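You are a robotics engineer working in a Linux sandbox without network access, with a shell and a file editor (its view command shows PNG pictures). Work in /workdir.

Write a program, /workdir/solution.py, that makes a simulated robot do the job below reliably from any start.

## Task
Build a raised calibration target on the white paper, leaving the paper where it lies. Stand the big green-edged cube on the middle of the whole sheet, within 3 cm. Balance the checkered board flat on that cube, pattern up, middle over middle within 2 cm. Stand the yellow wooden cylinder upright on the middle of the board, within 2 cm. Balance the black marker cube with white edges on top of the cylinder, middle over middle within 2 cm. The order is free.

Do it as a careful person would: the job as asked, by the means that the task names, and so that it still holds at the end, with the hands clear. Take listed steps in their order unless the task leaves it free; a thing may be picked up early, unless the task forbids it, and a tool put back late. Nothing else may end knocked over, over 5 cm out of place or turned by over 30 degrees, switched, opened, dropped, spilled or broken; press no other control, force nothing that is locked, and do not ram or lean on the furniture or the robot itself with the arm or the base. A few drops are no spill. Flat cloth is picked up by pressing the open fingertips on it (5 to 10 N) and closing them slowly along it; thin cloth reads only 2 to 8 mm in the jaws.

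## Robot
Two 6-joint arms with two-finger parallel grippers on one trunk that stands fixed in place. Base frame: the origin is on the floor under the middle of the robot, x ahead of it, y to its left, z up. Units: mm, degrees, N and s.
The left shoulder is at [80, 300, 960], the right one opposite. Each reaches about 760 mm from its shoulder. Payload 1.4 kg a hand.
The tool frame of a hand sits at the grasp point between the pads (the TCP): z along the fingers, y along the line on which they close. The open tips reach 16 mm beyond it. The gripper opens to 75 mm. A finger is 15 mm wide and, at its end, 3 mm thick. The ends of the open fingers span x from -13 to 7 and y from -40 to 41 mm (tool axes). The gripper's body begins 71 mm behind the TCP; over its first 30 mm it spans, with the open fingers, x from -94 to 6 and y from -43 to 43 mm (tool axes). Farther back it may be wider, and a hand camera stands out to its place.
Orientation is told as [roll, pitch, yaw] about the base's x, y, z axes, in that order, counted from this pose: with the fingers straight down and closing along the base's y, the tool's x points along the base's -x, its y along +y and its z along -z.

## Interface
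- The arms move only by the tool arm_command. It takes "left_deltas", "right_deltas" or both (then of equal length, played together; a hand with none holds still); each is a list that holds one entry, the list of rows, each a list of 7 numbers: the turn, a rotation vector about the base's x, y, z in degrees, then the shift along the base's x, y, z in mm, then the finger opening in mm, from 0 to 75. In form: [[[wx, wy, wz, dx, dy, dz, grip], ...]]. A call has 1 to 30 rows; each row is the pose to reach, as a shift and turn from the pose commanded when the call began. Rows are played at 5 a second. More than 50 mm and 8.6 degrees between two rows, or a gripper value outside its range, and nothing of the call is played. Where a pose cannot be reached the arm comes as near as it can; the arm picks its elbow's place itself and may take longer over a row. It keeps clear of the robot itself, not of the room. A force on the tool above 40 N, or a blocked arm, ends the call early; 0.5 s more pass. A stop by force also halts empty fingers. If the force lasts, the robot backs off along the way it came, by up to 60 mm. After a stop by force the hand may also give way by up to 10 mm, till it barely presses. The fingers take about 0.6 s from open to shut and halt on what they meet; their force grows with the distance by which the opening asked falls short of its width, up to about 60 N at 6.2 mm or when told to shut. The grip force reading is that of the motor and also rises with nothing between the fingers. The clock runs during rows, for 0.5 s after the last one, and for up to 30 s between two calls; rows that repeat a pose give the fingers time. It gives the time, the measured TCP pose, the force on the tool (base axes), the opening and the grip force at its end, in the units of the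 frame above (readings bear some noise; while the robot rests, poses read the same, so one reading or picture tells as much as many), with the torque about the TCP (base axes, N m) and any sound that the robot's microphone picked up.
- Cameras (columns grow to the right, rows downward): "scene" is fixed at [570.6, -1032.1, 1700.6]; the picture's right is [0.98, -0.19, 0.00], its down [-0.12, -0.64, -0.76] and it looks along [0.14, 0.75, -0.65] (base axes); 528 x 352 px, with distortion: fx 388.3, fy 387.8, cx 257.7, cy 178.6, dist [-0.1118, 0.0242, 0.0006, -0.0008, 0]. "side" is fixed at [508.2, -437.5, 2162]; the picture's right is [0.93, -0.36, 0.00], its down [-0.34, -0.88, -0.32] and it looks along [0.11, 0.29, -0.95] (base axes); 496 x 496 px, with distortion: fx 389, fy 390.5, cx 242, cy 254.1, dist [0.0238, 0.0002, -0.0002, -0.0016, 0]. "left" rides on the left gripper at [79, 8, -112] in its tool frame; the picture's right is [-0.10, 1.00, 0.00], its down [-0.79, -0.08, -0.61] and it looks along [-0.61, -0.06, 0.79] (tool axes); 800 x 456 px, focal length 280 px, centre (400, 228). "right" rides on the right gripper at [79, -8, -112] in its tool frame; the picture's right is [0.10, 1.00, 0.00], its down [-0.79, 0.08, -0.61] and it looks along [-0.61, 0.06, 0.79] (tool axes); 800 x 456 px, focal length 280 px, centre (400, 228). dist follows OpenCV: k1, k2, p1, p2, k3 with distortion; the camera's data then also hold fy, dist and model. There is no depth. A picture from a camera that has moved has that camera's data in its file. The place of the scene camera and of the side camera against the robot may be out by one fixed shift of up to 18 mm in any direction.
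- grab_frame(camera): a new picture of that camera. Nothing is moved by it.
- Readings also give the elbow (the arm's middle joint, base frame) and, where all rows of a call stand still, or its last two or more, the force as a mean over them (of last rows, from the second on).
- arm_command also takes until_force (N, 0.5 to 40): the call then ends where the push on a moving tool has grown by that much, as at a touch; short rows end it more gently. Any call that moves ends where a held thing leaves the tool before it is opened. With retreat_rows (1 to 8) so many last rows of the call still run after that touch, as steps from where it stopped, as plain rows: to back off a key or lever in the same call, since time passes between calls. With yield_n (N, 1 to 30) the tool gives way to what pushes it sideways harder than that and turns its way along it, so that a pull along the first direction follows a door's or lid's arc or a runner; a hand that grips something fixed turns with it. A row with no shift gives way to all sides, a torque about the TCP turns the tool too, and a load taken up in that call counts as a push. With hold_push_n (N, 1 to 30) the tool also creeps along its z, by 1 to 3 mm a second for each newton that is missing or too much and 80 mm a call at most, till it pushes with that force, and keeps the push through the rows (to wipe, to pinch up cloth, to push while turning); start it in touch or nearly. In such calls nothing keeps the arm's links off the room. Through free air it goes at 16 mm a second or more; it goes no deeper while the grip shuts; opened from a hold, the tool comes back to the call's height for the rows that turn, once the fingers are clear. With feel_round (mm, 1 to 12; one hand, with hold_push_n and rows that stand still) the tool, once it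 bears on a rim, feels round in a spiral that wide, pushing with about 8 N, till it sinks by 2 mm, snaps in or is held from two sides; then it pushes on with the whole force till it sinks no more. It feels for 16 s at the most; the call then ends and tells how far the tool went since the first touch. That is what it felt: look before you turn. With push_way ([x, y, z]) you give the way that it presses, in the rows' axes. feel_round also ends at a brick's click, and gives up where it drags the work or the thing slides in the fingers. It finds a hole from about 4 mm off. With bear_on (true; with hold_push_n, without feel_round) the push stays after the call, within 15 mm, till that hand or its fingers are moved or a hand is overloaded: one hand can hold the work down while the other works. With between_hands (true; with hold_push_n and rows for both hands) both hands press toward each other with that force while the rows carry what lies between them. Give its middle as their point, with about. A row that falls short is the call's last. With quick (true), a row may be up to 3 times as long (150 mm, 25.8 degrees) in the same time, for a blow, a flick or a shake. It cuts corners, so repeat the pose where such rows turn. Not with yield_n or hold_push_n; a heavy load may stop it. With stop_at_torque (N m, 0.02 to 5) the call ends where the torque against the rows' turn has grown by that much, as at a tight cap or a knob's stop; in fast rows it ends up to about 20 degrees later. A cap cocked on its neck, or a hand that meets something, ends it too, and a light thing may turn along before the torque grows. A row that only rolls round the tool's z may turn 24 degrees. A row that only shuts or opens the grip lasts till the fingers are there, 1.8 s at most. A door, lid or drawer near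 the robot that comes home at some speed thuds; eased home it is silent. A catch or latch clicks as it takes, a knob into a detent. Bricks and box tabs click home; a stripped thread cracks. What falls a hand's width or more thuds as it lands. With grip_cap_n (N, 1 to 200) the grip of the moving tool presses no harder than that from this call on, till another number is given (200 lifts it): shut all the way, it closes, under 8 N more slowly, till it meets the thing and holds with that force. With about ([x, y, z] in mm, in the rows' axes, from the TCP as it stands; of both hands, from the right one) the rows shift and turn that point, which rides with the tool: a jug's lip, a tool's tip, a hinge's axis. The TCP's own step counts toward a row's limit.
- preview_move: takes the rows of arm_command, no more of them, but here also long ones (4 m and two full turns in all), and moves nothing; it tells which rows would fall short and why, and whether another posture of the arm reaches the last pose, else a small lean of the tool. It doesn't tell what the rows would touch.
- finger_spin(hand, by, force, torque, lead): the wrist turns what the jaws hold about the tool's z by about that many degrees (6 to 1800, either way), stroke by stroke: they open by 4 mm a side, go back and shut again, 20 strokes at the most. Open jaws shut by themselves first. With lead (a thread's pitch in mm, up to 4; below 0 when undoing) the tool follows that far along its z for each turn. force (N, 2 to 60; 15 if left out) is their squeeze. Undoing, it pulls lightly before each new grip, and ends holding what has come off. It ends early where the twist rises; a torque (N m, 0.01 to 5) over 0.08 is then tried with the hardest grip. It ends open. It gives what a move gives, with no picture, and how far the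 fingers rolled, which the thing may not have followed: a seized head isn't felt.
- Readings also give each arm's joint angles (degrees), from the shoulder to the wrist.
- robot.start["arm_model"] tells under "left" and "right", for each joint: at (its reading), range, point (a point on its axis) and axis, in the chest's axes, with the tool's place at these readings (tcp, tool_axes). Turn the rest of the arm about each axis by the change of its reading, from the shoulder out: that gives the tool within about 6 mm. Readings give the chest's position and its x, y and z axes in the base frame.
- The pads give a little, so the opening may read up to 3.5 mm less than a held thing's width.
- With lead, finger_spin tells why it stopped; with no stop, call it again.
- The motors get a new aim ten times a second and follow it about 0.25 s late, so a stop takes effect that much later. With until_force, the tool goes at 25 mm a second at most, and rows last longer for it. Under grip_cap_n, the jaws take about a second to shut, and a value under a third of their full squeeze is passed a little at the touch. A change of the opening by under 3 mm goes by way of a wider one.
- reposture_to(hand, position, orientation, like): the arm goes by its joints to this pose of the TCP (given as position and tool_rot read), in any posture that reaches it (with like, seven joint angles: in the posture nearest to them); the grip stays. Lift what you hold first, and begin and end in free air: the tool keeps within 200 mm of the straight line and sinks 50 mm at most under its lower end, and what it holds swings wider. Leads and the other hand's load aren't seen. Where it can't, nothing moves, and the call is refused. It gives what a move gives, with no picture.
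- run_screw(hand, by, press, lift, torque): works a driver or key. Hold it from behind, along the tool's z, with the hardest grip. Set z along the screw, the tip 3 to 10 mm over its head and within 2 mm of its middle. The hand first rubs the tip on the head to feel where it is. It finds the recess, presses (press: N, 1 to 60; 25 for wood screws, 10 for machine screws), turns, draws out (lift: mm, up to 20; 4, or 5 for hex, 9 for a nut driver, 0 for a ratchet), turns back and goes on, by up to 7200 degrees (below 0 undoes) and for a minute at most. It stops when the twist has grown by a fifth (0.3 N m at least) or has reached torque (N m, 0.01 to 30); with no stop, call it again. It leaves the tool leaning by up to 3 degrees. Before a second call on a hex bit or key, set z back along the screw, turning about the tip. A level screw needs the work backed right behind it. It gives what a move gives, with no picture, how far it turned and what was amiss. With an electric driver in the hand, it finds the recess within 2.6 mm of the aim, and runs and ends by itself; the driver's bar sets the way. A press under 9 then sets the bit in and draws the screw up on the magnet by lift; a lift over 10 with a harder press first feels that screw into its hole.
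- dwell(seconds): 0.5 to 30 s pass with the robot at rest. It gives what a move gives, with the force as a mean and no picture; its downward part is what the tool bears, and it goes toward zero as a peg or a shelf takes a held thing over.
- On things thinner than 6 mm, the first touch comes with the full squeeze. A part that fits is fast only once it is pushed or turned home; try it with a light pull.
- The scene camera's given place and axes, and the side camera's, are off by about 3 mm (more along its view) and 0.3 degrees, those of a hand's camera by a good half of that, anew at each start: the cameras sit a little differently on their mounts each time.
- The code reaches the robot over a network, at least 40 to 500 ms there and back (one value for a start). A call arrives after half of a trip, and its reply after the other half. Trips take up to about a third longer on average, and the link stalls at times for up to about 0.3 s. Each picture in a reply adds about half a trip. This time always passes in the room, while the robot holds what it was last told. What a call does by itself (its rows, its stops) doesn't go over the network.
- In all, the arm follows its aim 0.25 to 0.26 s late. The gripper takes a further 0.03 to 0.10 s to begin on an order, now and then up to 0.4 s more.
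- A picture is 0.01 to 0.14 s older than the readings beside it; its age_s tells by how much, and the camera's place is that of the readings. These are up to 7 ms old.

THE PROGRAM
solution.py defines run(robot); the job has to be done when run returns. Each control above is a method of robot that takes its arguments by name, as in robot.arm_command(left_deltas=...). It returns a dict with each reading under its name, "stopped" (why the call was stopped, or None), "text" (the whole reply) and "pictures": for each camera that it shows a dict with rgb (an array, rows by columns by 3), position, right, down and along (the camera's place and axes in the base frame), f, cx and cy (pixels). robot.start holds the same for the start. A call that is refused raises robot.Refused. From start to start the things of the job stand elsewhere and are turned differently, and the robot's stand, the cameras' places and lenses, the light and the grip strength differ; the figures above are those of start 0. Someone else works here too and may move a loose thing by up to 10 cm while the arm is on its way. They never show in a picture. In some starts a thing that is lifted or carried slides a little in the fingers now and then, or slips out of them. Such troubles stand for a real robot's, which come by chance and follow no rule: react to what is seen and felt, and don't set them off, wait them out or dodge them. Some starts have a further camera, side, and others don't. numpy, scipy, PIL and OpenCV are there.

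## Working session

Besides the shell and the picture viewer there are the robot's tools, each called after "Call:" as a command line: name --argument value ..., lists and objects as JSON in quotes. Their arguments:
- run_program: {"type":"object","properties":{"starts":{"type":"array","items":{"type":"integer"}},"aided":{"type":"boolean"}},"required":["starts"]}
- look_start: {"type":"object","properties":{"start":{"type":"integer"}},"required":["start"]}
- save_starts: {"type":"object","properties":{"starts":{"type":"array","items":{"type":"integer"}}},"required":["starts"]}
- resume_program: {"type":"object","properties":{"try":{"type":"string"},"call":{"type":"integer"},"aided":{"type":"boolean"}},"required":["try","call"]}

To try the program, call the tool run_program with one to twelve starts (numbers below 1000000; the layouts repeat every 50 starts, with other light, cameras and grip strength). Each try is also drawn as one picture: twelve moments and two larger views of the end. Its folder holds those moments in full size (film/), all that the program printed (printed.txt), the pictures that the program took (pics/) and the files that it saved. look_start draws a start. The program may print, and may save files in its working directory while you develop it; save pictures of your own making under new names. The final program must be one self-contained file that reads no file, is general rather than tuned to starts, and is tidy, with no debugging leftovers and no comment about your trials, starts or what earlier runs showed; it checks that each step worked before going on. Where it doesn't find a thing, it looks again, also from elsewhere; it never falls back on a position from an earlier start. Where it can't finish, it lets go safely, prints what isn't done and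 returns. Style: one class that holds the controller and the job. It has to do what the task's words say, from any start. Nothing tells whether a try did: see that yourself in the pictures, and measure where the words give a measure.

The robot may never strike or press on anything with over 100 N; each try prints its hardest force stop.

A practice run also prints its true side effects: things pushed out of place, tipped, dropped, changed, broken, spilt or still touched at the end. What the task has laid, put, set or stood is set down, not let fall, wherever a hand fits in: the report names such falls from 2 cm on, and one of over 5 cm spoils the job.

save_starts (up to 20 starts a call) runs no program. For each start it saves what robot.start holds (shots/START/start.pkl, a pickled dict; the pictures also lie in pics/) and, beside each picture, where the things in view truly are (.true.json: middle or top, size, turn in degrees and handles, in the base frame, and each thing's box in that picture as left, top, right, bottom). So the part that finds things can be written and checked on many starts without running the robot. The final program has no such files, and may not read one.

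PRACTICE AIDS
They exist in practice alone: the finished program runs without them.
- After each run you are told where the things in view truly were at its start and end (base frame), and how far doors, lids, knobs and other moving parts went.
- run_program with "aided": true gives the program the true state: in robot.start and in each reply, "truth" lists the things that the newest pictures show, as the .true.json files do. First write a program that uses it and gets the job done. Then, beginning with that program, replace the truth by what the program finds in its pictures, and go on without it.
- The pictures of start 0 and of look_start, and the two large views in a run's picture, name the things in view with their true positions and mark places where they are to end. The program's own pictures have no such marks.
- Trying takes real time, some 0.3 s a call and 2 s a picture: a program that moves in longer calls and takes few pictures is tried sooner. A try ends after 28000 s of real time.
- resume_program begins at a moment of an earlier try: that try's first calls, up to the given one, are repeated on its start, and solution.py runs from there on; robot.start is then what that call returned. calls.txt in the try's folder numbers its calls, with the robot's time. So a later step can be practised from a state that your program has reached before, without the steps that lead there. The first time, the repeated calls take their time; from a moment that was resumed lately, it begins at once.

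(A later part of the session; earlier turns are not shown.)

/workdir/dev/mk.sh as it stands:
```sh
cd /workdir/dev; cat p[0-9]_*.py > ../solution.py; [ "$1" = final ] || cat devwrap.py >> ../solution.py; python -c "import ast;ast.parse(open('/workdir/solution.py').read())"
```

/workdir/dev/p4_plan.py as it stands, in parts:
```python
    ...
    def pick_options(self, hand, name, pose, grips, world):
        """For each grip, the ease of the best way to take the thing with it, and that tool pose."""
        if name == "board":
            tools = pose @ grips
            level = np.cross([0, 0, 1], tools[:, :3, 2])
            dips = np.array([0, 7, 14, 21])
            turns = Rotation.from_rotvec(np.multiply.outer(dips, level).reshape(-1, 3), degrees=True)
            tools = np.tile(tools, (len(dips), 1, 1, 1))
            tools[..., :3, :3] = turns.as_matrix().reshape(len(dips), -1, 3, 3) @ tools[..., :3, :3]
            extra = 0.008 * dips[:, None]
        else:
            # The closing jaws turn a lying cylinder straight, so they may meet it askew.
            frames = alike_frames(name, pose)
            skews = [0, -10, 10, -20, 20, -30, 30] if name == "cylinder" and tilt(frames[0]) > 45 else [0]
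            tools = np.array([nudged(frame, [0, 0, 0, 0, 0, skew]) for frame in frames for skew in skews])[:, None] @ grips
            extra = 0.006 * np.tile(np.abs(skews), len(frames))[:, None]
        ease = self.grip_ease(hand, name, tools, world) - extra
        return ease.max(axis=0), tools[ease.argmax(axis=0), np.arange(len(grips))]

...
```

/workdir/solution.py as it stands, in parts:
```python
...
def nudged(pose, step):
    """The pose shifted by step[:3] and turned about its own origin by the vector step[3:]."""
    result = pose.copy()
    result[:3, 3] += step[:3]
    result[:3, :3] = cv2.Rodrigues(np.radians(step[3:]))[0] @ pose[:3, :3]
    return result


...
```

```bash
cd /workdir/dev; cat p6_job.py
```

```text
    # ------------------------------------------------------------ finding things

    def look_at(self, point, *wanted, hands=SIDE):
        """Looks at a point with the free hand that sees it best. Gives the names of the things seen."""
        views = {hand: self.viewpoint(hand, point) for hand in hands if hand not in self.held}
        hand = min(views, key=lambda hand: views[hand][1], default=None)
        if hand is None or views[hand][1] == np.inf:
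            return set()
        self.travel(hand, views[hand][0])
        return self.look(hand, *wanted)

    def sweep(self, wanted, points):
        """Looks at one point after the other until the wanted things have been seen."""
        missing = set(wanted)
        for point in points:
            if missing:
                missing -= self.look_at(np.array([*point, BENCH_Z + 20][:3]), *missing)
        return missing

    def find(self, name):
        """Looks for a thing where it should be, then round about, then all over the bench."""
        near = [self.things[name][:3, 3]] if name in self.things else []
        near += [place[:2] + step for place in near for step in ((0, 0), (-90, 0), (0, 110), (0, -110), (110, 0))]
        if self.sweep([name], near + SEARCH_POINTS):
            self.things.pop(name, None)
            raise RuntimeError(f"the {LABEL[name]} is not to be seen")

    def find_edge(self):
        """Measures the bench's front edge, beside the board."""
        nearest = min(pose[0, 3] for pose in self.things.values())
        for ahead, aside in product((0, 50, -50), (0, 120, -80)):
            x = self.edge + 20 if self.edge > NEAREST_EDGE else nearest - 20
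            if "edge" in self.look_at(np.array([x - ahead, self.things["board"][1, 3] + aside, BENCH_Z]), "edge"):
                return
        raise RuntimeError("the bench's front edge is not to be seen")

    def survey(self):
        """Raises the hands, then calibrates both arms while they look the bench over."""
        for hand in SIDE:
            self.glide(hand, rise(110) @ self.tool(hand), FAST)
            self.follow(hand, joint_path(self.joints(hand), PARKED[hand]), FAST)
        for hand, side in SIDE.items():
            for x, y in SURVEY_POINTS:
                self.look_at(np.array([x, y * side, BENCH_Z]), hands=[hand])
            self.park(hand)

    # ------------------------------------------------------------ handling things

    def holds(self, hand, name):
        return -7 < self.width(hand) - GRIP_WIDTH[name] < 6

    def has_moved(self, name, before, tolerance=8):
        step = step_between(before, likest(name, self.things[name], before))
        return max(np.linalg.norm(step[:3]), 1.3 * np.linalg.norm(step[3:])) > tolerance

    def disturbed(self, name, before):
        """Whether the thing, or any other, has left the pose that it has in the scene `before`."""
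        return bool(self.doubted) or any(self.has_moved(other, pose, 8 if other == name else 20)
                                         for other, pose in before.items())

    def following(self, name, before):
        """The motion that takes a thing from where it was thought to be to where it is."""
        return likest(name, self.things[name], before) @ inverse(before)

    def close_in(self, hand, name, opening, standoff, tool):
        """Comes down to a thing in stages, looking at each. If anything has been moved, it goes back: False."""
        before, way_back = dict(self.things), []
        self.park(OTHER[hand])
        self.set_fingers(hand, opening)
        self.travel(hand, self.overhead(hand, standoff))
        if name not in self.look(hand, name):
            if name not in self.look_at(before[name][:3, 3], name, hands=[OTHER[hand]]):
                self.doubted.add(name)
                raise RuntimeError(f"the {LABEL[name]} is not where it was")
            self.park(OTHER[hand])
        for station, tolerance in ((standoff, 4), (tool, 2.5)):
            if not self.disturbed(name, before):
                way_back.insert(0, self.tool(hand))
                self.glide_exactly(hand, self.following(name, before[name]) @ station, SLOW, tolerance)
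                self.look(hand, name)
        if not self.disturbed(name, before):
            return True
        for station in way_back:
            self.glide(hand, station, SLOW)
        return False

    def pull_board(self, plan):
        """Draws the board over the front edge."""
        hand, (start, end) = plan["hand"], plan["stroke"]
        hooked = inverse(start @ shift([HOOK_GAP, 0, 0])) @ self.things["board"]
        if not self.close_in(hand, "board", OPEN, rise(18) @ start, start):
            return
        for tool in [shift([LAST_PULL, 0, 0]) @ end] * (distance(start, end) > 2 * LAST_PULL) + [end]:
            self.glide_exactly(hand, tool, SLOW, 3.5)
            expected = self.resting("board", tool @ hooked)
            self.assume("board", expected, [10, 10, 0.4, 0.25, 0.25, 6])
            if "board" not in self.look(hand, "board") or self.has_moved("board", expected, 20):
                break
        self.doubted.add("board")
        unhooked = shift([6, 0, 2]) @ self.tool(hand)
        self.glide(hand, unhooked, SLOW)
        self.glide(hand, rise(HOOK_LIFT) @ unhooked, SLOW)
        self.find_edge()

    def pick(self, plan):
        """Takes a thing and lifts it; False if something has been moved and the plan is out of date."""
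        hand, name, tool = plan["hand"], plan["name"], plan["tool"]
        if not self.close_in(hand, name, APPROACH_WIDTH[name], tool @ rise(10 - BACK_OFF), tool):
            return False
        seat = inverse(self.tool(hand)) @ likest(name, self.things[name], tool @ inverse(plan["grip"]))
        hold = inverse(plan["grip"])
        hold[[0, 2], 3] = seat[[0, 2], 3]
        self.set_fingers(hand, *np.linspace(APPROACH_WIDTH[name], GRIP_WIDTH[name] - 8, 6)[1:], 0, 0)
        self.held[hand] = name, inverse(hold)
        del self.things[name]
        sunk = max(BENCH_Z - bottom_of(name, self.scene()[name]), 0)
        self.glide(hand, rise(LIFT + sunk) @ self.tool(hand), SLOW)
        if not self.holds(hand, name):
            raise RuntimeError(f"the {LABEL[name]} is not in the fingers")
        return True

    def check_grip(self, hand, *wanted):
        """Sees how the thing sits in the fingers; the other hand looks for what this one cannot see."""
        name = self.held[hand][0]
        if not self.holds(hand, name):
            raise RuntimeError(f"the {LABEL[name]} has left the fingers")
        missing = {name, *wanted} - self.look(hand, *wanted)
        if missing:
            point = self.scene()[name][:3, 3] - [0, 0, 0 if name in missing else 40]
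            missing -= self.look_at(point, *wanted, hands=[OTHER[hand]])
        return missing

    def aim(self, hand, targets):
        """The target on which the thing is easiest to set down as it is held, a little aslant if need be."""
        name, grip = self.held[hand]
        axis, leans = ("x", [0, -7, 7, -14, 14, -21, 21]) if name == "board" else ("y", [0, -4, 4])
        grips = grip @ about(axis, leans)
        ease, poses = self.place_options(hand, name, targets, grips, self.world(hand, parked=True))
        best = np.argmax(np.minimum(ease, 0.3) - 0.015 * np.abs(leans) + (ease > 0))
        return poses[best] @ grips[best] @ inverse(grip) if ease[best] > 0 else None

    def place(self, hand, spare_places=None):
        """Sets the held thing down on the tower or on one of the spare places."""
        name, on_tower = self.held[hand][0], spare_places is None
        wanted, target = [SUPPORT[name]] * on_tower, None
        self.park(OTHER[hand])
        for turn in range(5):
            options = self.tower_targets(name) if on_tower else spare_places
            if turn:
                options = options[[np.argmin([np.linalg.norm(step_between(target, each)) for each in options])]]
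            target = self.aim(hand, options)
            if target is None:
                raise RuntimeError(f"the {LABEL[name]} cannot be set down as it is held")
            miss = step_between(self.scene()[name], rise(HOVER) @ target)
            if turn > 1 and np.hypot(*miss[:2]) < 5 and np.linalg.norm(miss[3:]) < 3 or turn == 4:
                break
            if not turn:
                self.travel(hand, within_limits(self.joints_for(hand, rise(LIFT) @ target @ self.held[hand][1])))
            elif np.hypot(*miss[:2]) < 30:
                self.glide_exactly(hand, rise(HOVER) @ target @ self.held[hand][1], SLOW, 4)
            else:
                raise RuntimeError(f"the place for the {LABEL[name]} has moved")
            missing = self.check_grip(hand, *([] if turn else wanted))
            if missing - {name} or (on_tower and self.next_layer() != name):
                self.doubted.update(wanted)
                raise RuntimeError(f"the {LABEL[SUPPORT[name]]} is not where it was")
        self.set_down(hand, target)
        self.placings[name] += on_tower

    def set_down(self, hand, target):
        """Lowers the held thing, lets what is under it take its weight, lets go and draws back."""
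        name, grip = self.held[hand]
        self.glide(hand, rise(-1.5) @ target @ grip, CREEPING)
        self.glide(hand, self.tool(hand), CREEPING, bearing_load=False)
        if self.scene()[name][2, 3] > target[2, 3] + 5:
            self.glide(hand, target @ grip, CREEPING, bearing_load=False)
        pose = self.scene()[name]
        self.set_fingers(hand, *np.linspace(GRIP_WIDTH[name] - 2, APPROACH_WIDTH[name], 5), APPROACH_WIDTH[name])
        del self.held[hand]
        self.assume(name, self.resting(name, pose), [4, 4, 0.4, 0.25, 0.25, 4])
        self.doubted.add(name)
        self.fallen.discard(name)
        self.failed_placings = 0
        self.glide(hand, self.tool(hand) @ rise(-BACK_OFF), SLOW)
        self.look(hand)

    # ------------------------------------------------------------ the job

    def burden(self, name):
        """The layer that rests on a thing, if there is one."""
        lower = self.things[name]
        for other, pose in self.things.items():
            if other in LAYERS and other != name and abs(bottom_of(other, pose) - top_of(name, lower)) < 6 \
                    and thing_distance(name, lower, np.r_[pose[:2, 3], lower[2, 3]]) < 3:
                return other
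        return None

    def offset(self, name):
        """How far a layer is from the middle of its support; infinite if it does not stand on it."""
        below = SUPPORT.get(name)
        if name not in self.things or below not in self.things:
            return np.inf
        pose, support = likest(name, self.things[name], np.eye(4)), self.things[below]
        offset = float(np.hypot(*(pose - support)[:2, 3]))
        stands = tilt(pose) < 8 and abs(bottom_of(name, pose) - top_of(below, support)) < 6 and offset < 60
        return offset if stands and (below == "paper" or self.offset(below) < np.inf) else np.inf

    def next_layer(self):
        """The lowest layer that was not set down well enough; the limit is tighter while it is bare."""
        in_hand = [name for name, _ in self.held.values()]
        for name, upper in zip(LAYERS, LAYERS[1:] + (None,)):
            lenient = upper in in_hand or self.offset(upper) < np.inf or self.placings[name] > 2
            if name in self.fallen or self.offset(name) > (ALLOWED_OFFSET if lenient else WANTED_OFFSET)[name]:
                return name
        return None

    def resume_placing(self, hand, next_layer):
        """Goes on with a thing that is still held; after several failures it is put aside for a new grip."""
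        name = self.held[hand][0]
        spare_places = self.spare_places(name)
        due = name == next_layer and self.aim(hand, self.tower_targets(name)) is not None
        regrip = self.failed_placings > 2 and self.aim(hand, spare_places) is not None
        if self.failed_placings > 4:
            self.let_go(hand)
        else:
            self.place(hand, None if due and not regrip else spare_places)

    def work(self):
        """Does one step; False when nothing is left to do."""
        in_hand = [name for name, _ in self.held.values()]
        for name in (*reversed(LAYERS), "paper", "blue"):
            if name in self.things:
                if name in self.doubted and not self.burden(name):
                    self.find(name)
            elif name not in (*in_hand, "blue"):
                self.find(name)
        self.doubted.clear()
        if self.edge == NEAREST_EDGE:
            self.find_edge()
        name = self.next_layer()
        if self.held:
            self.resume_placing(next(iter(self.held)), name)
            return True
        if name is None:
            return False
        plan = self.plan_step(name)
        if plan["ease"] < 0.1:
            self.fallen.discard(name)
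            raise RuntimeError(f"no way to take the {LABEL[name]}")
        if "stroke" in plan:
            self.pull_board(plan)
        elif self.pick(plan):
            self.place(plan["hand"], plan["targets"] if plan.get("relay") else None)
        return True

    def recover(self):
        """After a setback: notes what has left the fingers, draws the hands back and doubts the tower."""
        self.unrest = min(self.unrest + 0.015, 0.1)
        for hand, (name, _) in list(self.held.items()):
            pose = self.scene()[name]
            if not self.holds(hand, name):
                del self.held[hand]
                self.assume(name, self.resting(name, pose), ANYWHERE_FLAT)
                self.doubted.add(name)
                self.fallen.add(name)
            else:
                self.failed_placings += 1
                if bottom_of(name, pose) < self.level_under(name, pose) + LIFT - 10:
                    self.glide(hand, rise(LIFT - 10) @ self.tool(hand), SLOW)
        if not self.held:
            self.doubted |= {name for name in LAYERS if self.offset(name) < np.inf}
        for step, hand in product((self.withdraw, self.park), SIDE):
            if hand not in self.held:
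                self.attempt(step, hand)

    def attempt(self, step, *arguments):
        """Runs a step; gives None and tells why if it meets a setback."""
        try:
            return step(*arguments) is not False
        except (RuntimeError, np.linalg.LinAlgError) as trouble:
            print(f"Setback: {trouble}.")
            return None

    def let_go(self, hand):
        """Leaves a held thing on a spare place or, failing that, on what is under it well behind the edge."""
        if hand in self.held:
            self.attempt(self.place, hand, self.spare_places(self.held[hand][0]))
        if hand in self.held:
            name, grip = self.held[hand]
            pose = self.scene()[name]
            pose[0, 3] = max(pose[0, 3], self.edge + 2 * FOOTHOLD)
            self.glide_exactly(hand, pose @ grip, SLOW, 8)
            self.set_down(hand, rise(self.level_under(name, pose) - bottom_of(name, pose)) @ pose)

    def build(self):
        """Works until a last look shows the tower finished, or until nothing helps any more."""
        self.attempt(self.survey)
        checked, setbacks = False, 0
        for _ in range(45):
            busy = self.attempt(self.work)
            if busy is None:
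                setbacks += 1
                self.attempt(self.recover)
            if setbacks > 14 or (busy is False and checked):
                break
            checked = busy is False
            if checked:
                self.doubted.update(LAYERS)
        for step, hand in product((self.let_go, self.withdraw, self.park), SIDE):
            self.attempt(step, hand)
        self.report()

    def report(self):
        for name in LAYERS:
            offset, below = self.offset(name), LABEL[SUPPORT[name]]
            if offset == np.inf:
                print(f"Not done: the {LABEL[name]} is not stacked on the {below}.")
            else:
                verdict = "Done" if offset <= ALLOWED_OFFSET[name] else "Not done"
                print(f"{verdict}: the {LABEL[name]} is {offset:.0f} mm from the middle of the {below}.")


def run(robot):
    TowerBuilder(robot).build()
```

```bash
cd /workdir/dev; python - <<'E'
s=open('p4_plan.py').read()
old='''            tools = np.array([nudged(frame, [0, 0, 0, 0, 0, skew]) for frame in frames for skew in skews])[:, None] @ grips
'''
new='''            askew = np.array([nudged(frame, [0, 0, 0, 0, 0, skew]) for frame in frames for skew in skews])
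            tools = askew[:, None] @ grips
'''
assert old in s
open('p4_plan.py','w').write(s.replace(old,new))
E
sh mk.sh final; awk 'length>120{print FILENAME": "FNR": "length}' ../solution.py; sh mk.sh; ls ../runs | tail -3
```

```text
025_start113
025_start116
025_start117
```

Call:
run_program --starts '[107,119,110,122,151,158,162,164,167,170,173,176]' --aided true

```text
start 107: the program ran to its end; ended at 423 s after 185 calls; force stops 0; side effects: none; picture: runs/026_start107/film.png
truly, at the start (base frame, mm): test cube middle [558.0, 283.0, 890.0], turned -120.0 degrees; workbench top top [864.0, 70.0, 860.0], turned -90.0 degrees; calibration board middle [583.0, -249.0, 869.0], turned -90.0 degrees; wooden cylinder middle [737.0, -51.0, 895.0], turned -26.0 degrees; marker cube middle [566.0, 170.0, 885.0], turned -40.0 degrees; paper sheet middle [730.0, 120.0, 860.0], its own corners [[627.0, 263.0, 860.0], [617.0, -16.0, 861.0], [833.0, -23.0, 860.0], [843.0, 256.0, 861.0]], 100% lying open; test cube middle [775.0, -250.0, 880.0], turned -90.0 degrees
truly, at the end (base frame, mm): test cube middle [722.0, 121.0, 890.0], turned -130.0 degrees; workbench top top [864.0, 70.0, 860.0], turned -90.0 degrees; calibration board middle [724.0, 119.0, 929.0], turned -24.0 degrees; wooden cylinder middle [719.0, 117.0, 973.0], turned -82.0 degrees; marker cube middle [722.0, 116.0, 1033.0], turned -16.0 degrees
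offsets [9.  3.1 3.5 1.2]

start 119: the program ran to its end; ended at 410 s after 172 calls; force stops 0; side effects: none; picture: runs/026_start119/film.png
truly, at the start (base frame, mm): test cube middle [530.0, 237.0, 890.0], turned -105.0 degrees; workbench top top [864.0, -130.0, 860.0], turned -90.0 degrees; calibration board middle [556.0, -188.0, 869.0], turned -90.0 degrees; wooden cylinder middle [751.0, -283.0, 895.0], turned 127.0 degrees; marker cube middle [505.0, 42.0, 885.0], turned 110.0 degrees; paper sheet middle [730.0, -80.0, 860.0], its own corners [[627.0, 63.0, 860.0], [617.0, -216.0, 861.0], [833.0, -223.0, 860.0], [843.0, 56.0, 861.0]], 100% lying open; test cube middle [784.0, -450.0, 880.0], turned -90.0 degrees
truly, at the end (base frame, mm): test cube middle [717.0, -86.0, 890.0], turned -99.0 degrees; workbench top top [864.0, -130.0, 860.0], turned -90.0 degrees; calibration board middle [721.0, -82.0, 929.0], turned -57.0 degrees; wooden cylinder middle [719.0, -79.0, 973.0], turned 152.0 degrees; marker cube middle [721.0, -79.0, 1033.0], turned 106.0 degrees
offsets [15.2  5.3  3.3  0.7]

start 110: the simulator could not run this start; take another

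start 122: the program ran to its end; ended at 327 s after 151 calls; force stops 0; side effects: none; picture: runs/026_start122/film.png
truly, at the start (base frame, mm): test cube middle [416.0, 301.0, 890.0], turned 93.0 degrees; workbench top top [764.0, 70.0, 860.0], turned -90.0 degrees; calibration board middle [434.0, -265.0, 869.0], turned -90.0 degrees; wooden cylinder middle [633.0, -149.0, 895.0], turned 125.0 degrees; marker cube middle [419.0, 109.0, 885.0], turned -7.0 degrees; paper sheet middle [630.0, 120.0, 860.0], its own corners [[527.0, 263.0, 860.0], [517.0, -16.0, 861.0], [733.0, -23.0, 860.0], [743.0, 256.0, 861.0]], 100% lying open; test cube middle [646.0, -250.0, 880.0], turned -90.0 degrees
truly, at the end (base frame, mm): test cube middle [633.0, 117.0, 890.0], turned 59.0 degrees; workbench top top [764.0, 70.0, 860.0], turned -90.0 degrees; calibration board middle [634.0, 118.0, 929.0], turned -80.0 degrees; wooden cylinder middle [633.0, 120.0, 973.0], turned 150.0 degrees; marker cube middle [637.0, 118.0, 1033.0], turned -31.0 degrees; test cube middle [646.0, -250.0, 880.0], turned -90.0 degrees
offsets [2.6 0.5 1.7 2.9]

start 151: the program ran to its end; ended at 298 s after 134 calls; force stops 0; side effects: none; picture: runs/026_start151/film.png
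truly, at the start (base frame, mm): test cube middle [600.0, 204.0, 890.0], turned 48.0 degrees; workbench top top [764.0, -80.0, 860.0], turned -90.0 degrees; calibration board middle [481.0, -282.0, 869.0], turned -90.0 degrees; wooden cylinder middle [666.0, -239.0, 895.0], turned 23.0 degrees; marker cube middle [413.0, 80.0, 885.0], turned -168.0 degrees; test cube middle [664.0, -400.0, 880.0], turned -90.0 degrees; paper sheet middle [630.0, -30.0, 860.0], its own corners [[527.0, 113.0, 860.0], [517.0, -166.0, 861.0], [733.0, -173.0, 860.0], [743.0, 106.0, 861.0]], 100% lying open
truly, at the end (base frame, mm): test cube middle [634.0, -33.0, 890.0], turned 57.0 degrees; workbench top top [764.0, -80.0, 860.0], turned -90.0 degrees; calibration board middle [634.0, -32.0, 929.0], turned -97.0 degrees; wooden cylinder middle [631.0, -32.0, 973.0], turned 79.0 degrees; marker cube middle [634.0, -32.0, 1033.0], turned -165.0 degrees; test cube middle [664.0, -400.0, 880.0], turned -90.0 degrees
offsets [4.3 0.7 1.5 1.4]

start 158: the program ran to its end; ended at 358 s after 136 calls; force stops 0; side effects: none; picture: runs/026_start158/film.png
truly, at the start (base frame, mm): test cube middle [537.0, 206.0, 890.0], turned 47.0 degrees; workbench top top [764.0, -30.0, 860.0], turned -90.0 degrees; calibration board middle [488.0, -312.0, 869.0], turned -90.0 degrees; wooden cylinder middle [717.0, -167.0, 895.0], turned 101.0 degrees; marker cube middle [447.0, 18.0, 885.0], turned 40.0 degrees; test cube middle [684.0, -350.0, 880.0], turned -90.0 degrees; paper sheet middle [630.0, 20.0, 860.0], its own corners [[527.0, 163.0, 860.0], [517.0, -116.0, 861.0], [733.0, -123.0, 860.0], [743.0, 156.0, 861.0]], 100% lying open
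truly, at the end (base frame, mm): test cube middle [633.0, 18.0, 890.0], turned 67.0 degrees; workbench top top [764.0, -30.0, 860.0], turned -90.0 degrees; calibration board middle [633.0, 17.0, 929.0], turned -89.0 degrees; wooden cylinder middle [632.0, 19.0, 973.0], turned 142.0 degrees; marker cube middle [635.0, 20.0, 1033.0], turned 32.0 degrees; test cube middle [684.0, -350.0, 880.0], turned -90.0 degrees
offsets [3.2 1.8 2.6 1.5]

start 162: the program ran to its end; ended at 296 s after 126 calls; force stops 0; side effects: none; picture: runs/026_start162/film.png
truly, at the start (base frame, mm): test cube middle [455.0, 260.0, 890.0], turned -130.0 degrees; workbench top top [764.0, -30.0, 860.0], turned -90.0 degrees; calibration board middle [442.0, -366.0, 869.0], turned -90.0 degrees; wooden cylinder middle [685.0, -256.0, 895.0], turned 73.0 degrees; marker cube middle [476.0, -1.0, 885.0], turned 171.0 degrees; test cube middle [666.0, -350.0, 880.0], turned -90.0 degrees; paper sheet middle [630.0, 20.0, 860.0], its own corners [[527.0, 163.0, 860.0], [517.0, -116.0, 861.0], [733.0, -123.0, 860.0], [743.0, 156.0, 861.0]], 100% lying open
truly, at the end (base frame, mm): test cube middle [634.0, 15.0, 890.0], turned -125.0 degrees; workbench top top [764.0, -30.0, 860.0], turned -90.0 degrees; calibration board middle [635.0, 16.0, 929.0], turned -80.0 degrees; wooden cylinder middle [633.0, 16.0, 973.0], turned 65.0 degrees; marker cube middle [635.0, 14.0, 1033.0], turned 163.0 degrees; test cube middle [666.0, -350.0, 880.0], turned -90.0 degrees
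offsets [6.3 1.2 1.4 2.3]

start 164: the program ran to its end; ended at 325 s after 155 calls; force stops 0; side effects: none; picture: runs/026_start164/film.png
truly, at the start (base frame, mm): test cube middle [521.0, 372.0, 890.0], turned 11.0 degrees; workbench top top [764.0, -30.0, 860.0], turned -90.0 degrees; calibration board middle [543.0, -305.0, 869.0], turned -90.0 degrees; wooden cylinder middle [619.0, -175.0, 895.0], turned 162.0 degrees; marker cube middle [408.0, -23.0, 885.0], turned -84.0 degrees; test cube middle [676.0, -350.0, 880.0], turned -90.0 degrees; paper sheet middle [630.0, 20.0, 860.0], its own corners [[527.0, 163.0, 860.0], [517.0, -116.0, 861.0], [733.0, -123.0, 860.0], [743.0, 156.0, 861.0]], 100% lying open
truly, at the end (base frame, mm): test cube middle [633.0, 21.0, 890.0], turned -24.0 degrees; workbench top top [764.0, -30.0, 860.0], turned -90.0 degrees; calibration board middle [632.0, 21.0, 929.0], turned -88.0 degrees; wooden cylinder middle [632.0, 22.0, 973.0], turned -155.0 degrees; marker cube middle [635.0, 21.0, 1033.0], turned -114.0 degrees; test cube middle [676.0, -350.0, 880.0], turned -90.0 degrees
offsets [1.3 0.3 2.8 2.3]

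start 167: the program ran to its end; ended at 333 s after 159 calls; force stops 0; side effects: none; picture: runs/026_start167/film.png
truly, at the start (base frame, mm): test cube middle [416.0, 254.0, 890.0], turned -96.0 degrees; workbench top top [764.0, -130.0, 860.0], turned -90.0 degrees; calibration board middle [442.0, -420.0, 869.0], turned -90.0 degrees; wooden cylinder middle [642.0, -393.0, 895.0], turned 48.0 degrees; marker cube middle [456.0, -1.0, 885.0], turned 83.0 degrees; test cube middle [660.0, -450.0, 880.0], turned -90.0 degrees; paper sheet middle [630.0, -80.0, 860.0], its own corners [[527.0, 63.0, 860.0], [517.0, -216.0, 861.0], [733.0, -223.0, 860.0], [743.0, 56.0, 861.0]], 100% lying open
truly, at the end (base frame, mm): test cube middle [631.0, -82.0, 890.0], turned -131.0 degrees; workbench top top [764.0, -130.0, 860.0], turned -90.0 degrees; calibration board middle [632.0, -82.0, 929.0], turned -89.0 degrees; wooden cylinder middle [630.0, -81.0, 973.0], turned 120.0 degrees; marker cube middle [632.0, -82.0, 1033.0], turned 98.0 degrees; test cube middle [660.0, -450.0, 880.0], turned -90.0 degrees
offsets [1.7 1.  1.1 1. ]

start 170: the program ran to its end; ended at 344 s after 149 calls; force stops 0; side effects: none; picture: runs/026_start170/film.png
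truly, at the start (base frame, mm): test cube middle [461.0, 276.0, 890.0], turned -122.0 degrees; workbench top top [764.0, 20.0, 860.0], turned -90.0 degrees; calibration board middle [426.0, -136.0, 869.0], turned -90.0 degrees; wooden cylinder middle [607.0, -226.0, 895.0], turned 10.0 degrees; marker cube middle [425.0, 90.0, 885.0], turned -29.0 degrees; test cube middle [674.0, -300.0, 880.0], turned -90.0 degrees; paper sheet middle [630.0, 70.0, 860.0], its own corners [[527.0, 213.0, 860.0], [517.0, -66.0, 861.0], [733.0, -73.0, 860.0], [743.0, 206.0, 861.0]], 100% lying open
truly, at the end (base frame, mm): test cube middle [633.0, 66.0, 890.0], turned -122.0 degrees; workbench top top [764.0, 20.0, 860.0], turned -90.0 degrees; calibration board middle [633.0, 68.0, 929.0], turned -104.0 degrees; wooden cylinder middle [631.0, 69.0, 973.0], turned 64.0 degrees; marker cube middle [633.0, 68.0, 1033.0], turned -24.0 degrees; test cube middle [674.0, -300.0, 880.0], turned -90.0 degrees
Setback: the cylinder cannot be set down as it is held.
offsets [3.3 1.6 1.6 1.3]

start 173: the program ran to its end; ended at 280 s after 126 calls; force stops 0; side effects: none; picture: runs/026_start173/film.png
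truly, at the start (base frame, mm): test cube middle [525.0, 258.0, 890.0], turned 123.0 degrees; workbench top top [764.0, -30.0, 860.0], turned -90.0 degrees; calibration board middle [452.0, -330.0, 869.0], turned -90.0 degrees; wooden cylinder middle [591.0, -295.0, 895.0], turned -68.0 degrees; marker cube middle [426.0, 172.0, 885.0], turned -117.0 degrees; test cube middle [651.0, -350.0, 880.0], turned -90.0 degrees; paper sheet middle [630.0, 20.0, 860.0], its own corners [[527.0, 163.0, 860.0], [517.0, -116.0, 861.0], [733.0, -123.0, 860.0], [743.0, 156.0, 861.0]], 100% lying open
truly, at the end (base frame, mm): test cube middle [631.0, 19.0, 890.0], turned 139.0 degrees; workbench top top [764.0, -30.0, 860.0], turned -90.0 degrees; calibration board middle [630.0, 21.0, 929.0], turned 0.0 degrees; wooden cylinder middle [630.0, 20.0, 973.0], turned 27.0 degrees; marker cube middle [633.0, 18.0, 1033.0], turned -114.0 degrees; test cube middle [651.0, -350.0, 880.0], turned -90.0 degrees
offsets [1.3 1.  0.4 3.1]

start 176: the program ran to its end; ended at 319 s after 130 calls; force stops 0; side effects: none; picture: runs/026_start176/film.png
truly, at the start (base frame, mm): test cube middle [544.0, 170.0, 890.0], turned -6.0 degrees; workbench top top [714.0, -80.0, 860.0], turned -90.0 degrees; calibration board middle [385.0, -162.0, 869.0], turned -90.0 degrees; wooden cylinder middle [647.0, -223.0, 895.0], turned -114.0 degrees; marker cube middle [430.0, 36.0, 885.0], turned 18.0 degrees; test cube middle [616.0, -400.0, 880.0], turned -90.0 degrees; paper sheet middle [580.0, -30.0, 860.0], its own corners [[477.0, 113.0, 860.0], [467.0, -166.0, 861.0], [683.0, -173.0, 860.0], [693.0, 106.0, 861.0]], 100% lying open
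truly, at the end (base frame, mm): test cube middle [580.0, -31.0, 890.0], turned -48.0 degrees; workbench top top [714.0, -80.0, 860.0], turned -90.0 degrees; calibration board middle [580.0, -30.0, 929.0], turned 1.0 degrees; wooden cylinder middle [580.0, -30.0, 973.0], turned -97.0 degrees; marker cube middle [582.0, -30.0, 1033.0], turned 24.0 degrees; test cube middle [616.0, -400.0, 880.0], turned -90.0 degrees
offsets [1.1 0.5 0.6 1.4]
```

```bash
cd /workdir/runs; for d in 026_*; do echo == $d; grep -E "Setback|TROUBLE|RESTATE|NO PLAN|PLAN" $d/log.txt | cut -c1-170; done 2>&1 | head -150; ls 026_start110 2>/dev/null
```

```text
== 026_start107
[24 57s] PLAN green direct left ease 0.75 pitch 59 heading -29 offsets [inf inf inf inf] grip [-8.7  0.  18. ]
[46 105s] PLAN board pull right ease 1.04 pitch 36 heading 0 offsets [8.4 inf inf inf] grip 
[69 150s] PLAN board direct right ease 0.78 pitch 69 heading 0 offsets [8.4 inf inf inf] grip [-59. -39.   0.]
[96 206s] PLAN cylinder relay right ease 0.72 pitch 63 heading 23 offsets [8.9 2.5 inf inf] grip [-7.2  0.  15.5]
[116 262s] PLAN cylinder direct left ease 1.08 pitch 80 heading 0 offsets [9.  2.5 inf inf] grip [0. 0. 8.]
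[144 335s] PLAN marker relay left ease 1.06 pitch 32 heading -40 offsets [9.  3.  3.4 inf] grip [ 0.  0. 10.]
[163 375s] PLAN marker direct left ease 1.06 pitch 79 heading 0 offsets [9.1 3.  3.5 inf] grip [0. 0. 3.]
== 026_start119
[24 59s] PLAN green relay left ease 0.34 pitch 31 heading -14 offsets [inf inf inf inf] grip [0. 0. 3.]
[43 102s] PLAN green direct right ease 0.33 pitch 63 heading 35 offsets [inf inf inf inf] grip [-9.   0.  17.4]
[63 153s] PLAN board pull right ease 1.04 pitch 39 heading 0 offsets [15.1  inf  inf  inf] grip 
[78 183s] PLAN board direct left ease 0.79 pitch 69 heading -45 offsets [15. inf inf inf] grip [-39.3 -39.    0. ]
[107 255s] PLAN cylinder relay right ease 1.04 pitch 64 heading 0 offsets [15.2  4.5  inf  inf] grip [-6.3  0.  25.1]
[128 305s] PLAN cylinder direct right ease 1.08 pitch 80 heading 0 offsets [15.1  4.7  inf  inf] grip [0. 0. 8.]
[149 354s] PLAN marker direct right ease 1.07 pitch 87 heading 19 offsets [15.2  5.3  3.7  inf] grip [0. 0. 3.]
== 026_start122
[24 55s] PLAN green direct left ease 1.06 pitch 43 heading 2 offsets [inf inf inf inf] grip [0. 0. 3.]
[43 93s] PLAN board pull right ease 1.04 pitch 9 heading 0 offsets [3.3 inf inf inf] grip 
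[59 124s] PLAN board direct left ease 0.99 pitch 83 heading -75 offsets [3.1 inf inf inf] grip [-59. -39.   0.]
[88 187s] PLAN cylinder relay right ease 1.09 pitch 40 heading 8 offsets [2.7 0.2 inf inf] grip [0. 0. 8.]
[109 235s] PLAN cylinder direct left ease 1.10 pitch 56 heading -32 offsets [2.6 0.4 inf inf] grip [0. 0. 8.]
[130 282s] PLAN marker direct left ease 1.05 pitch 64 heading -8 offsets [2.6 0.5 1.6 inf] grip [0. 0. 3.]
== 026_start151
[24 55s] PLAN green direct left ease 1.05 pitch 51 heading -41 offsets [inf inf inf inf] grip [0. 0. 3.]
[44 100s] PLAN board pull right ease 1.04 pitch 18 heading 0 offsets [ 5. inf inf inf] grip 
[65 141s] PLAN board direct left ease 0.72 pitch 68 heading -60 offsets [4.2 inf inf inf] grip [-59. -39.   0.]
[91 197s] PLAN cylinder direct right ease 1.04 pitch 56 heading -31 offsets [4.4 0.6 inf inf] grip [0. 0. 8.]
[112 251s] PLAN marker direct right ease 1.05 pitch 68 heading 12 offsets [4.4 1.2 1.4 inf] grip [0. 0. 3.]
== 026_start158
[24 65s] PLAN green direct left ease 1.06 pitch 51 heading -42 offsets [inf inf inf inf] grip [0. 0. 3.]
[43 116s] PLAN board pull right ease 1.04 pitch 18 heading 0 offsets [3.5 inf inf inf] grip 
[65 170s] PLAN board direct left ease 0.86 pitch 69 heading -59 offsets [3.2 inf inf inf] grip [-59. -39.   0.]
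[91 240s] PLAN cylinder direct right ease 1.04 pitch 64 heading -7 offsets [3.2 1.8 inf inf] grip [ 0.  0. 20.]
[113 298s] PLAN marker direct right ease 1.06 pitch 71 heading 40 offsets [3.2 1.8 3.6 inf] grip [0. 0. 3.]
== 026_start162
[24 57s] PLAN green direct left ease 1.06 pitch 51 heading -40 offsets [inf inf inf inf] grip [0. 0. 3.]
[43 102s] PLAN board pull right ease 1.04 pitch 9 heading 0 offsets [6.6 inf inf inf] grip 
[58 133s] PLAN board direct left ease 0.99 pitch 82 heading -89 offsets [ 6. inf inf inf] grip [-59. -39.   0.]
[84 193s] PLAN cylinder direct right ease 1.05 pitch 60 heading 39 offsets [6.3 0.8 inf inf] grip [ 0.  0. 20.]
[104 242s] PLAN marker direct left ease 1.06 pitch 72 heading -8 offsets [6.2 1.1 2.6 inf] grip [0. 0. 3.]
== 026_start164
[24 57s] PLAN green direct left ease 1.06 pitch 47 heading 10 offsets [inf inf inf inf] grip [0. 0. 3.]
[43 95s] PLAN board pull right ease 1.04 pitch 30 heading 0 offsets [0.6 inf inf inf] grip 
[65 139s] PLAN board pull right ease 1.04 pitch 9 heading 0 offsets [0.4 inf inf inf] grip 
[79 161s] PLAN board direct left ease 0.93 pitch 75 heading -60 offsets [0.4 inf inf inf] grip [-59. -39.   0.]
[105 216s] PLAN cylinder direct right ease 1.04 pitch 60 heading -23 offsets [0.9 1.2 inf inf] grip [ 0.  0. 20.]
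[115 239s] PLAN cylinder direct left ease 1.04 pitch 64 heading -63 offsets [1.1 1.4 inf inf] grip [ 0.  0. 20.]
[134 282s] PLAN marker direct left ease 1.05 pitch 64 heading 5 offsets [1.2 0.6 2.2 inf] grip [0. 0. 3.]
== 026_start167
[24 53s] PLAN green direct left ease 0.93 pitch 60 heading -5 offsets [inf inf inf inf] grip [ 0.  0. 13.]
[45 98s] PLAN board pull right ease 1.04 pitch 18 heading 0 offsets [1.4 inf inf inf] grip 
[52 117s] PLAN board pull right ease 1.04 pitch 25 heading 0 offsets [ 1. inf inf inf] grip 
[74 156s] PLAN board pull right ease 1.04 pitch 10 heading 0 offsets [1.5 inf inf inf] grip 
[90 183s] PLAN board direct left ease 0.99 pitch 82 heading -89 offsets [1.6 inf inf inf] grip [-59. -39.   0.]
[116 241s] PLAN cylinder direct right ease 1.05 pitch 56 heading -47 offsets [1.6 0.7 inf inf] grip [0. 0. 8.]
[138 290s] PLAN marker direct right ease 1.05 pitch 68 heading -6 offsets [1.7 0.6 1.1 inf] grip [0. 0. 3.]
== 026_start170
[24 56s] PLAN green direct left ease 1.06 pitch 43 heading -31 offsets [inf inf inf inf] grip [0. 0. 3.]
[43 97s] PLAN board pull right ease 1.04 pitch 9 heading 0 offsets [ 3. inf inf inf] grip 
[59 129s] PLAN board direct left ease 0.83 pitch 68 heading -45 offsets [3.4 inf inf inf] grip [-59. -39.   0.]
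[85 186s] PLAN cylinder direct right ease 0.74 pitch 64 heading -55 offsets [3.3 1.  inf inf] grip [-7.2  0.  15.5]
[98 219s] Setback the cylinder cannot be set down as it is held
[108 244s] PLAN cylinder direct right ease 1.11 pitch 76 heading 23 offsets [3.1 1.  inf inf] grip [0. 0. 8.]
[127 293s] PLAN marker direct left ease 1.08 pitch 63 heading -28 offsets [3.2 1.4 2.8 inf] grip [ 0.  0. 10.]
== 026_start173
[24 54s] PLAN green direct left ease 1.06 pitch 51 heading -56 offsets [inf inf inf inf] grip [0. 0. 3.]
[43 94s] PLAN board pull right ease 1.04 pitch 16 heading 0 offsets [1.2 inf inf inf] grip 
[58 125s] PLAN board direct left ease 0.99 pitch 83 heading -75 offsets [1.1 inf inf inf] grip [-59. -39.   0.]
[85 188s] PLAN cylinder direct right ease 1.04 pitch 64 heading -63 offsets [1.2 1.8 inf inf] grip [ 0.  0. 20.]
[104 229s] PLAN marker direct left ease 1.05 pitch 68 heading -26 offsets [1.3 1.2 0.6 inf] grip [0. 0. 3.]
== 026_start176
[24 59s] PLAN green direct left ease 1.06 pitch 51 heading -6 offsets [inf inf inf inf] grip [0. 0. 3.]
[44 106s] PLAN board pull right ease 1.04 pitch 9 heading 0 offsets [0.3 inf inf inf] grip 
[61 144s] PLAN board direct left ease 0.91 pitch 76 heading -75 offsets [0.2 inf inf inf] grip [-59. -39.   0.]
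[89 218s] PLAN cylinder direct right ease 1.10 pitch 52 heading -7 offsets [0.9 4.4 inf inf] grip [0. 0. 8.]
[108 267s] PLAN marker direct right ease 1.05 pitch 55 heading 17 offsets [0.5 0.5 1.1 inf] grip [0. 0. 3.]
```

View /workdir/runs/026_start107/film.png

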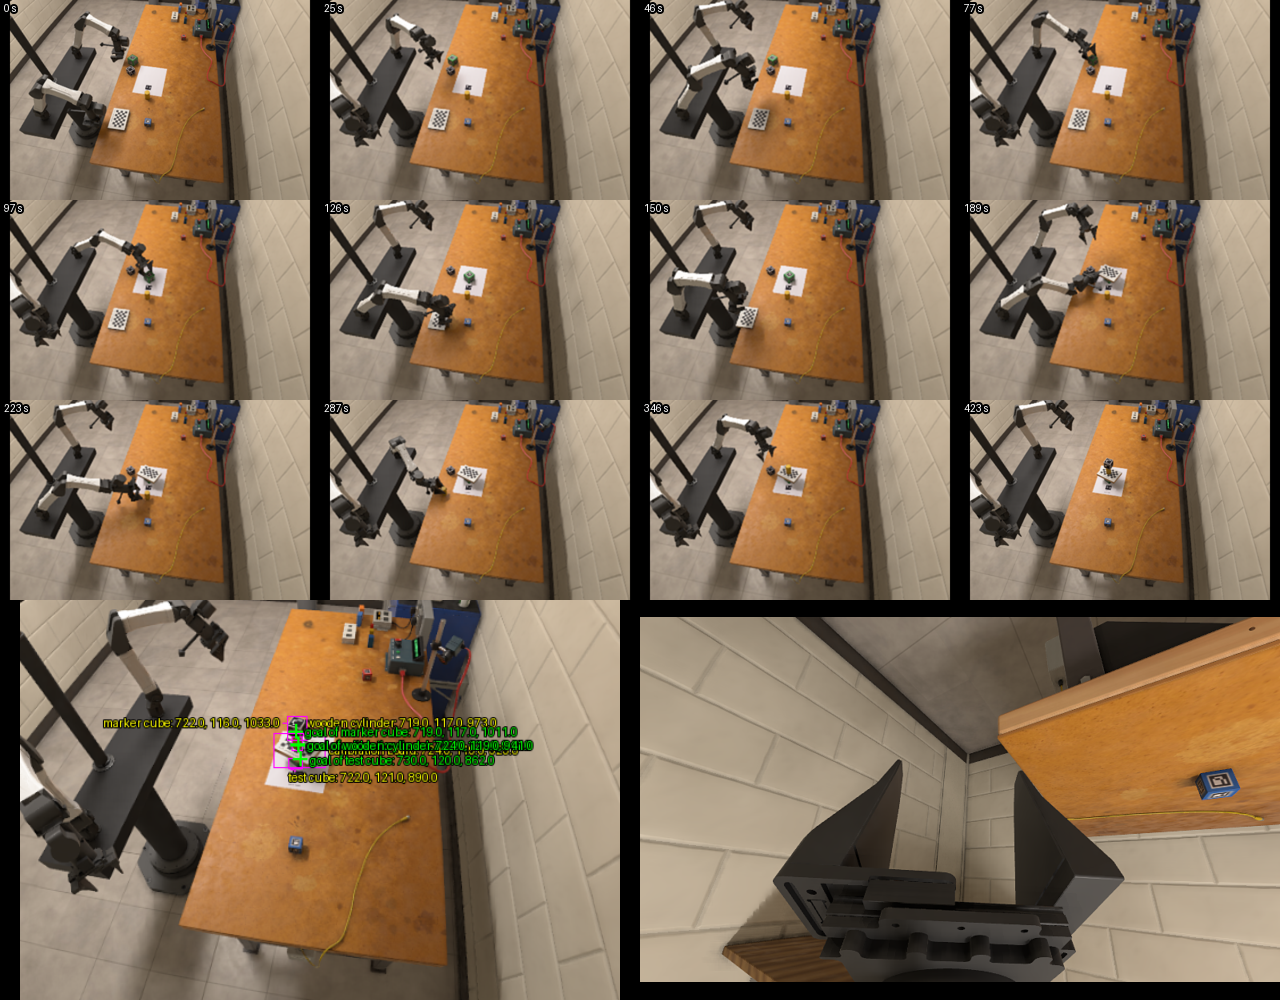

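```bash
cd /workdir/dev; mkdir -p old3; cp p*.py old3/; cat droptest.py; sh mk.sh; cat droptest.py >> ../solution.py
```

```text
class Dropper(Dev):
    def __init__(s,robot):
        super().__init__(robot)
        rng=np.random.default_rng(int(robot.start['pictures']['left']['rgb'].sum()))
        s.todo={'board':rng.uniform(.25,.95), str(rng.choice(['green','cylinder','cylinder','marker'])):rng.uniform(.3,.95)}
        if rng.random()<.3: del s.todo['board']
    def follow(s,hand,path,speed,bearing_load=True):
        if hand in s.held and speed==CARRYING and s.held[hand][0] in s.todo:
            n=s.held[hand][0]; f=s.todo.pop(n)
            super().follow(hand,path[:max(2,int(len(path)*f))],speed,bearing_load)
            s.say('DROP',n,'%.2f'%f,s.scene()[n][:3,3])
            s.set_fingers(hand,75,75,75,75,75); s.set_fingers(hand,0,0,0,0)
            raise RuntimeError('test drop')
        return super().follow(hand,path,speed,bearing_load)
def run(robot):
    b=Dropper(Spy(robot))
    b.build()
    b.say('END offsets',np.array([b.offset(n) for n in LAYERS]))
```

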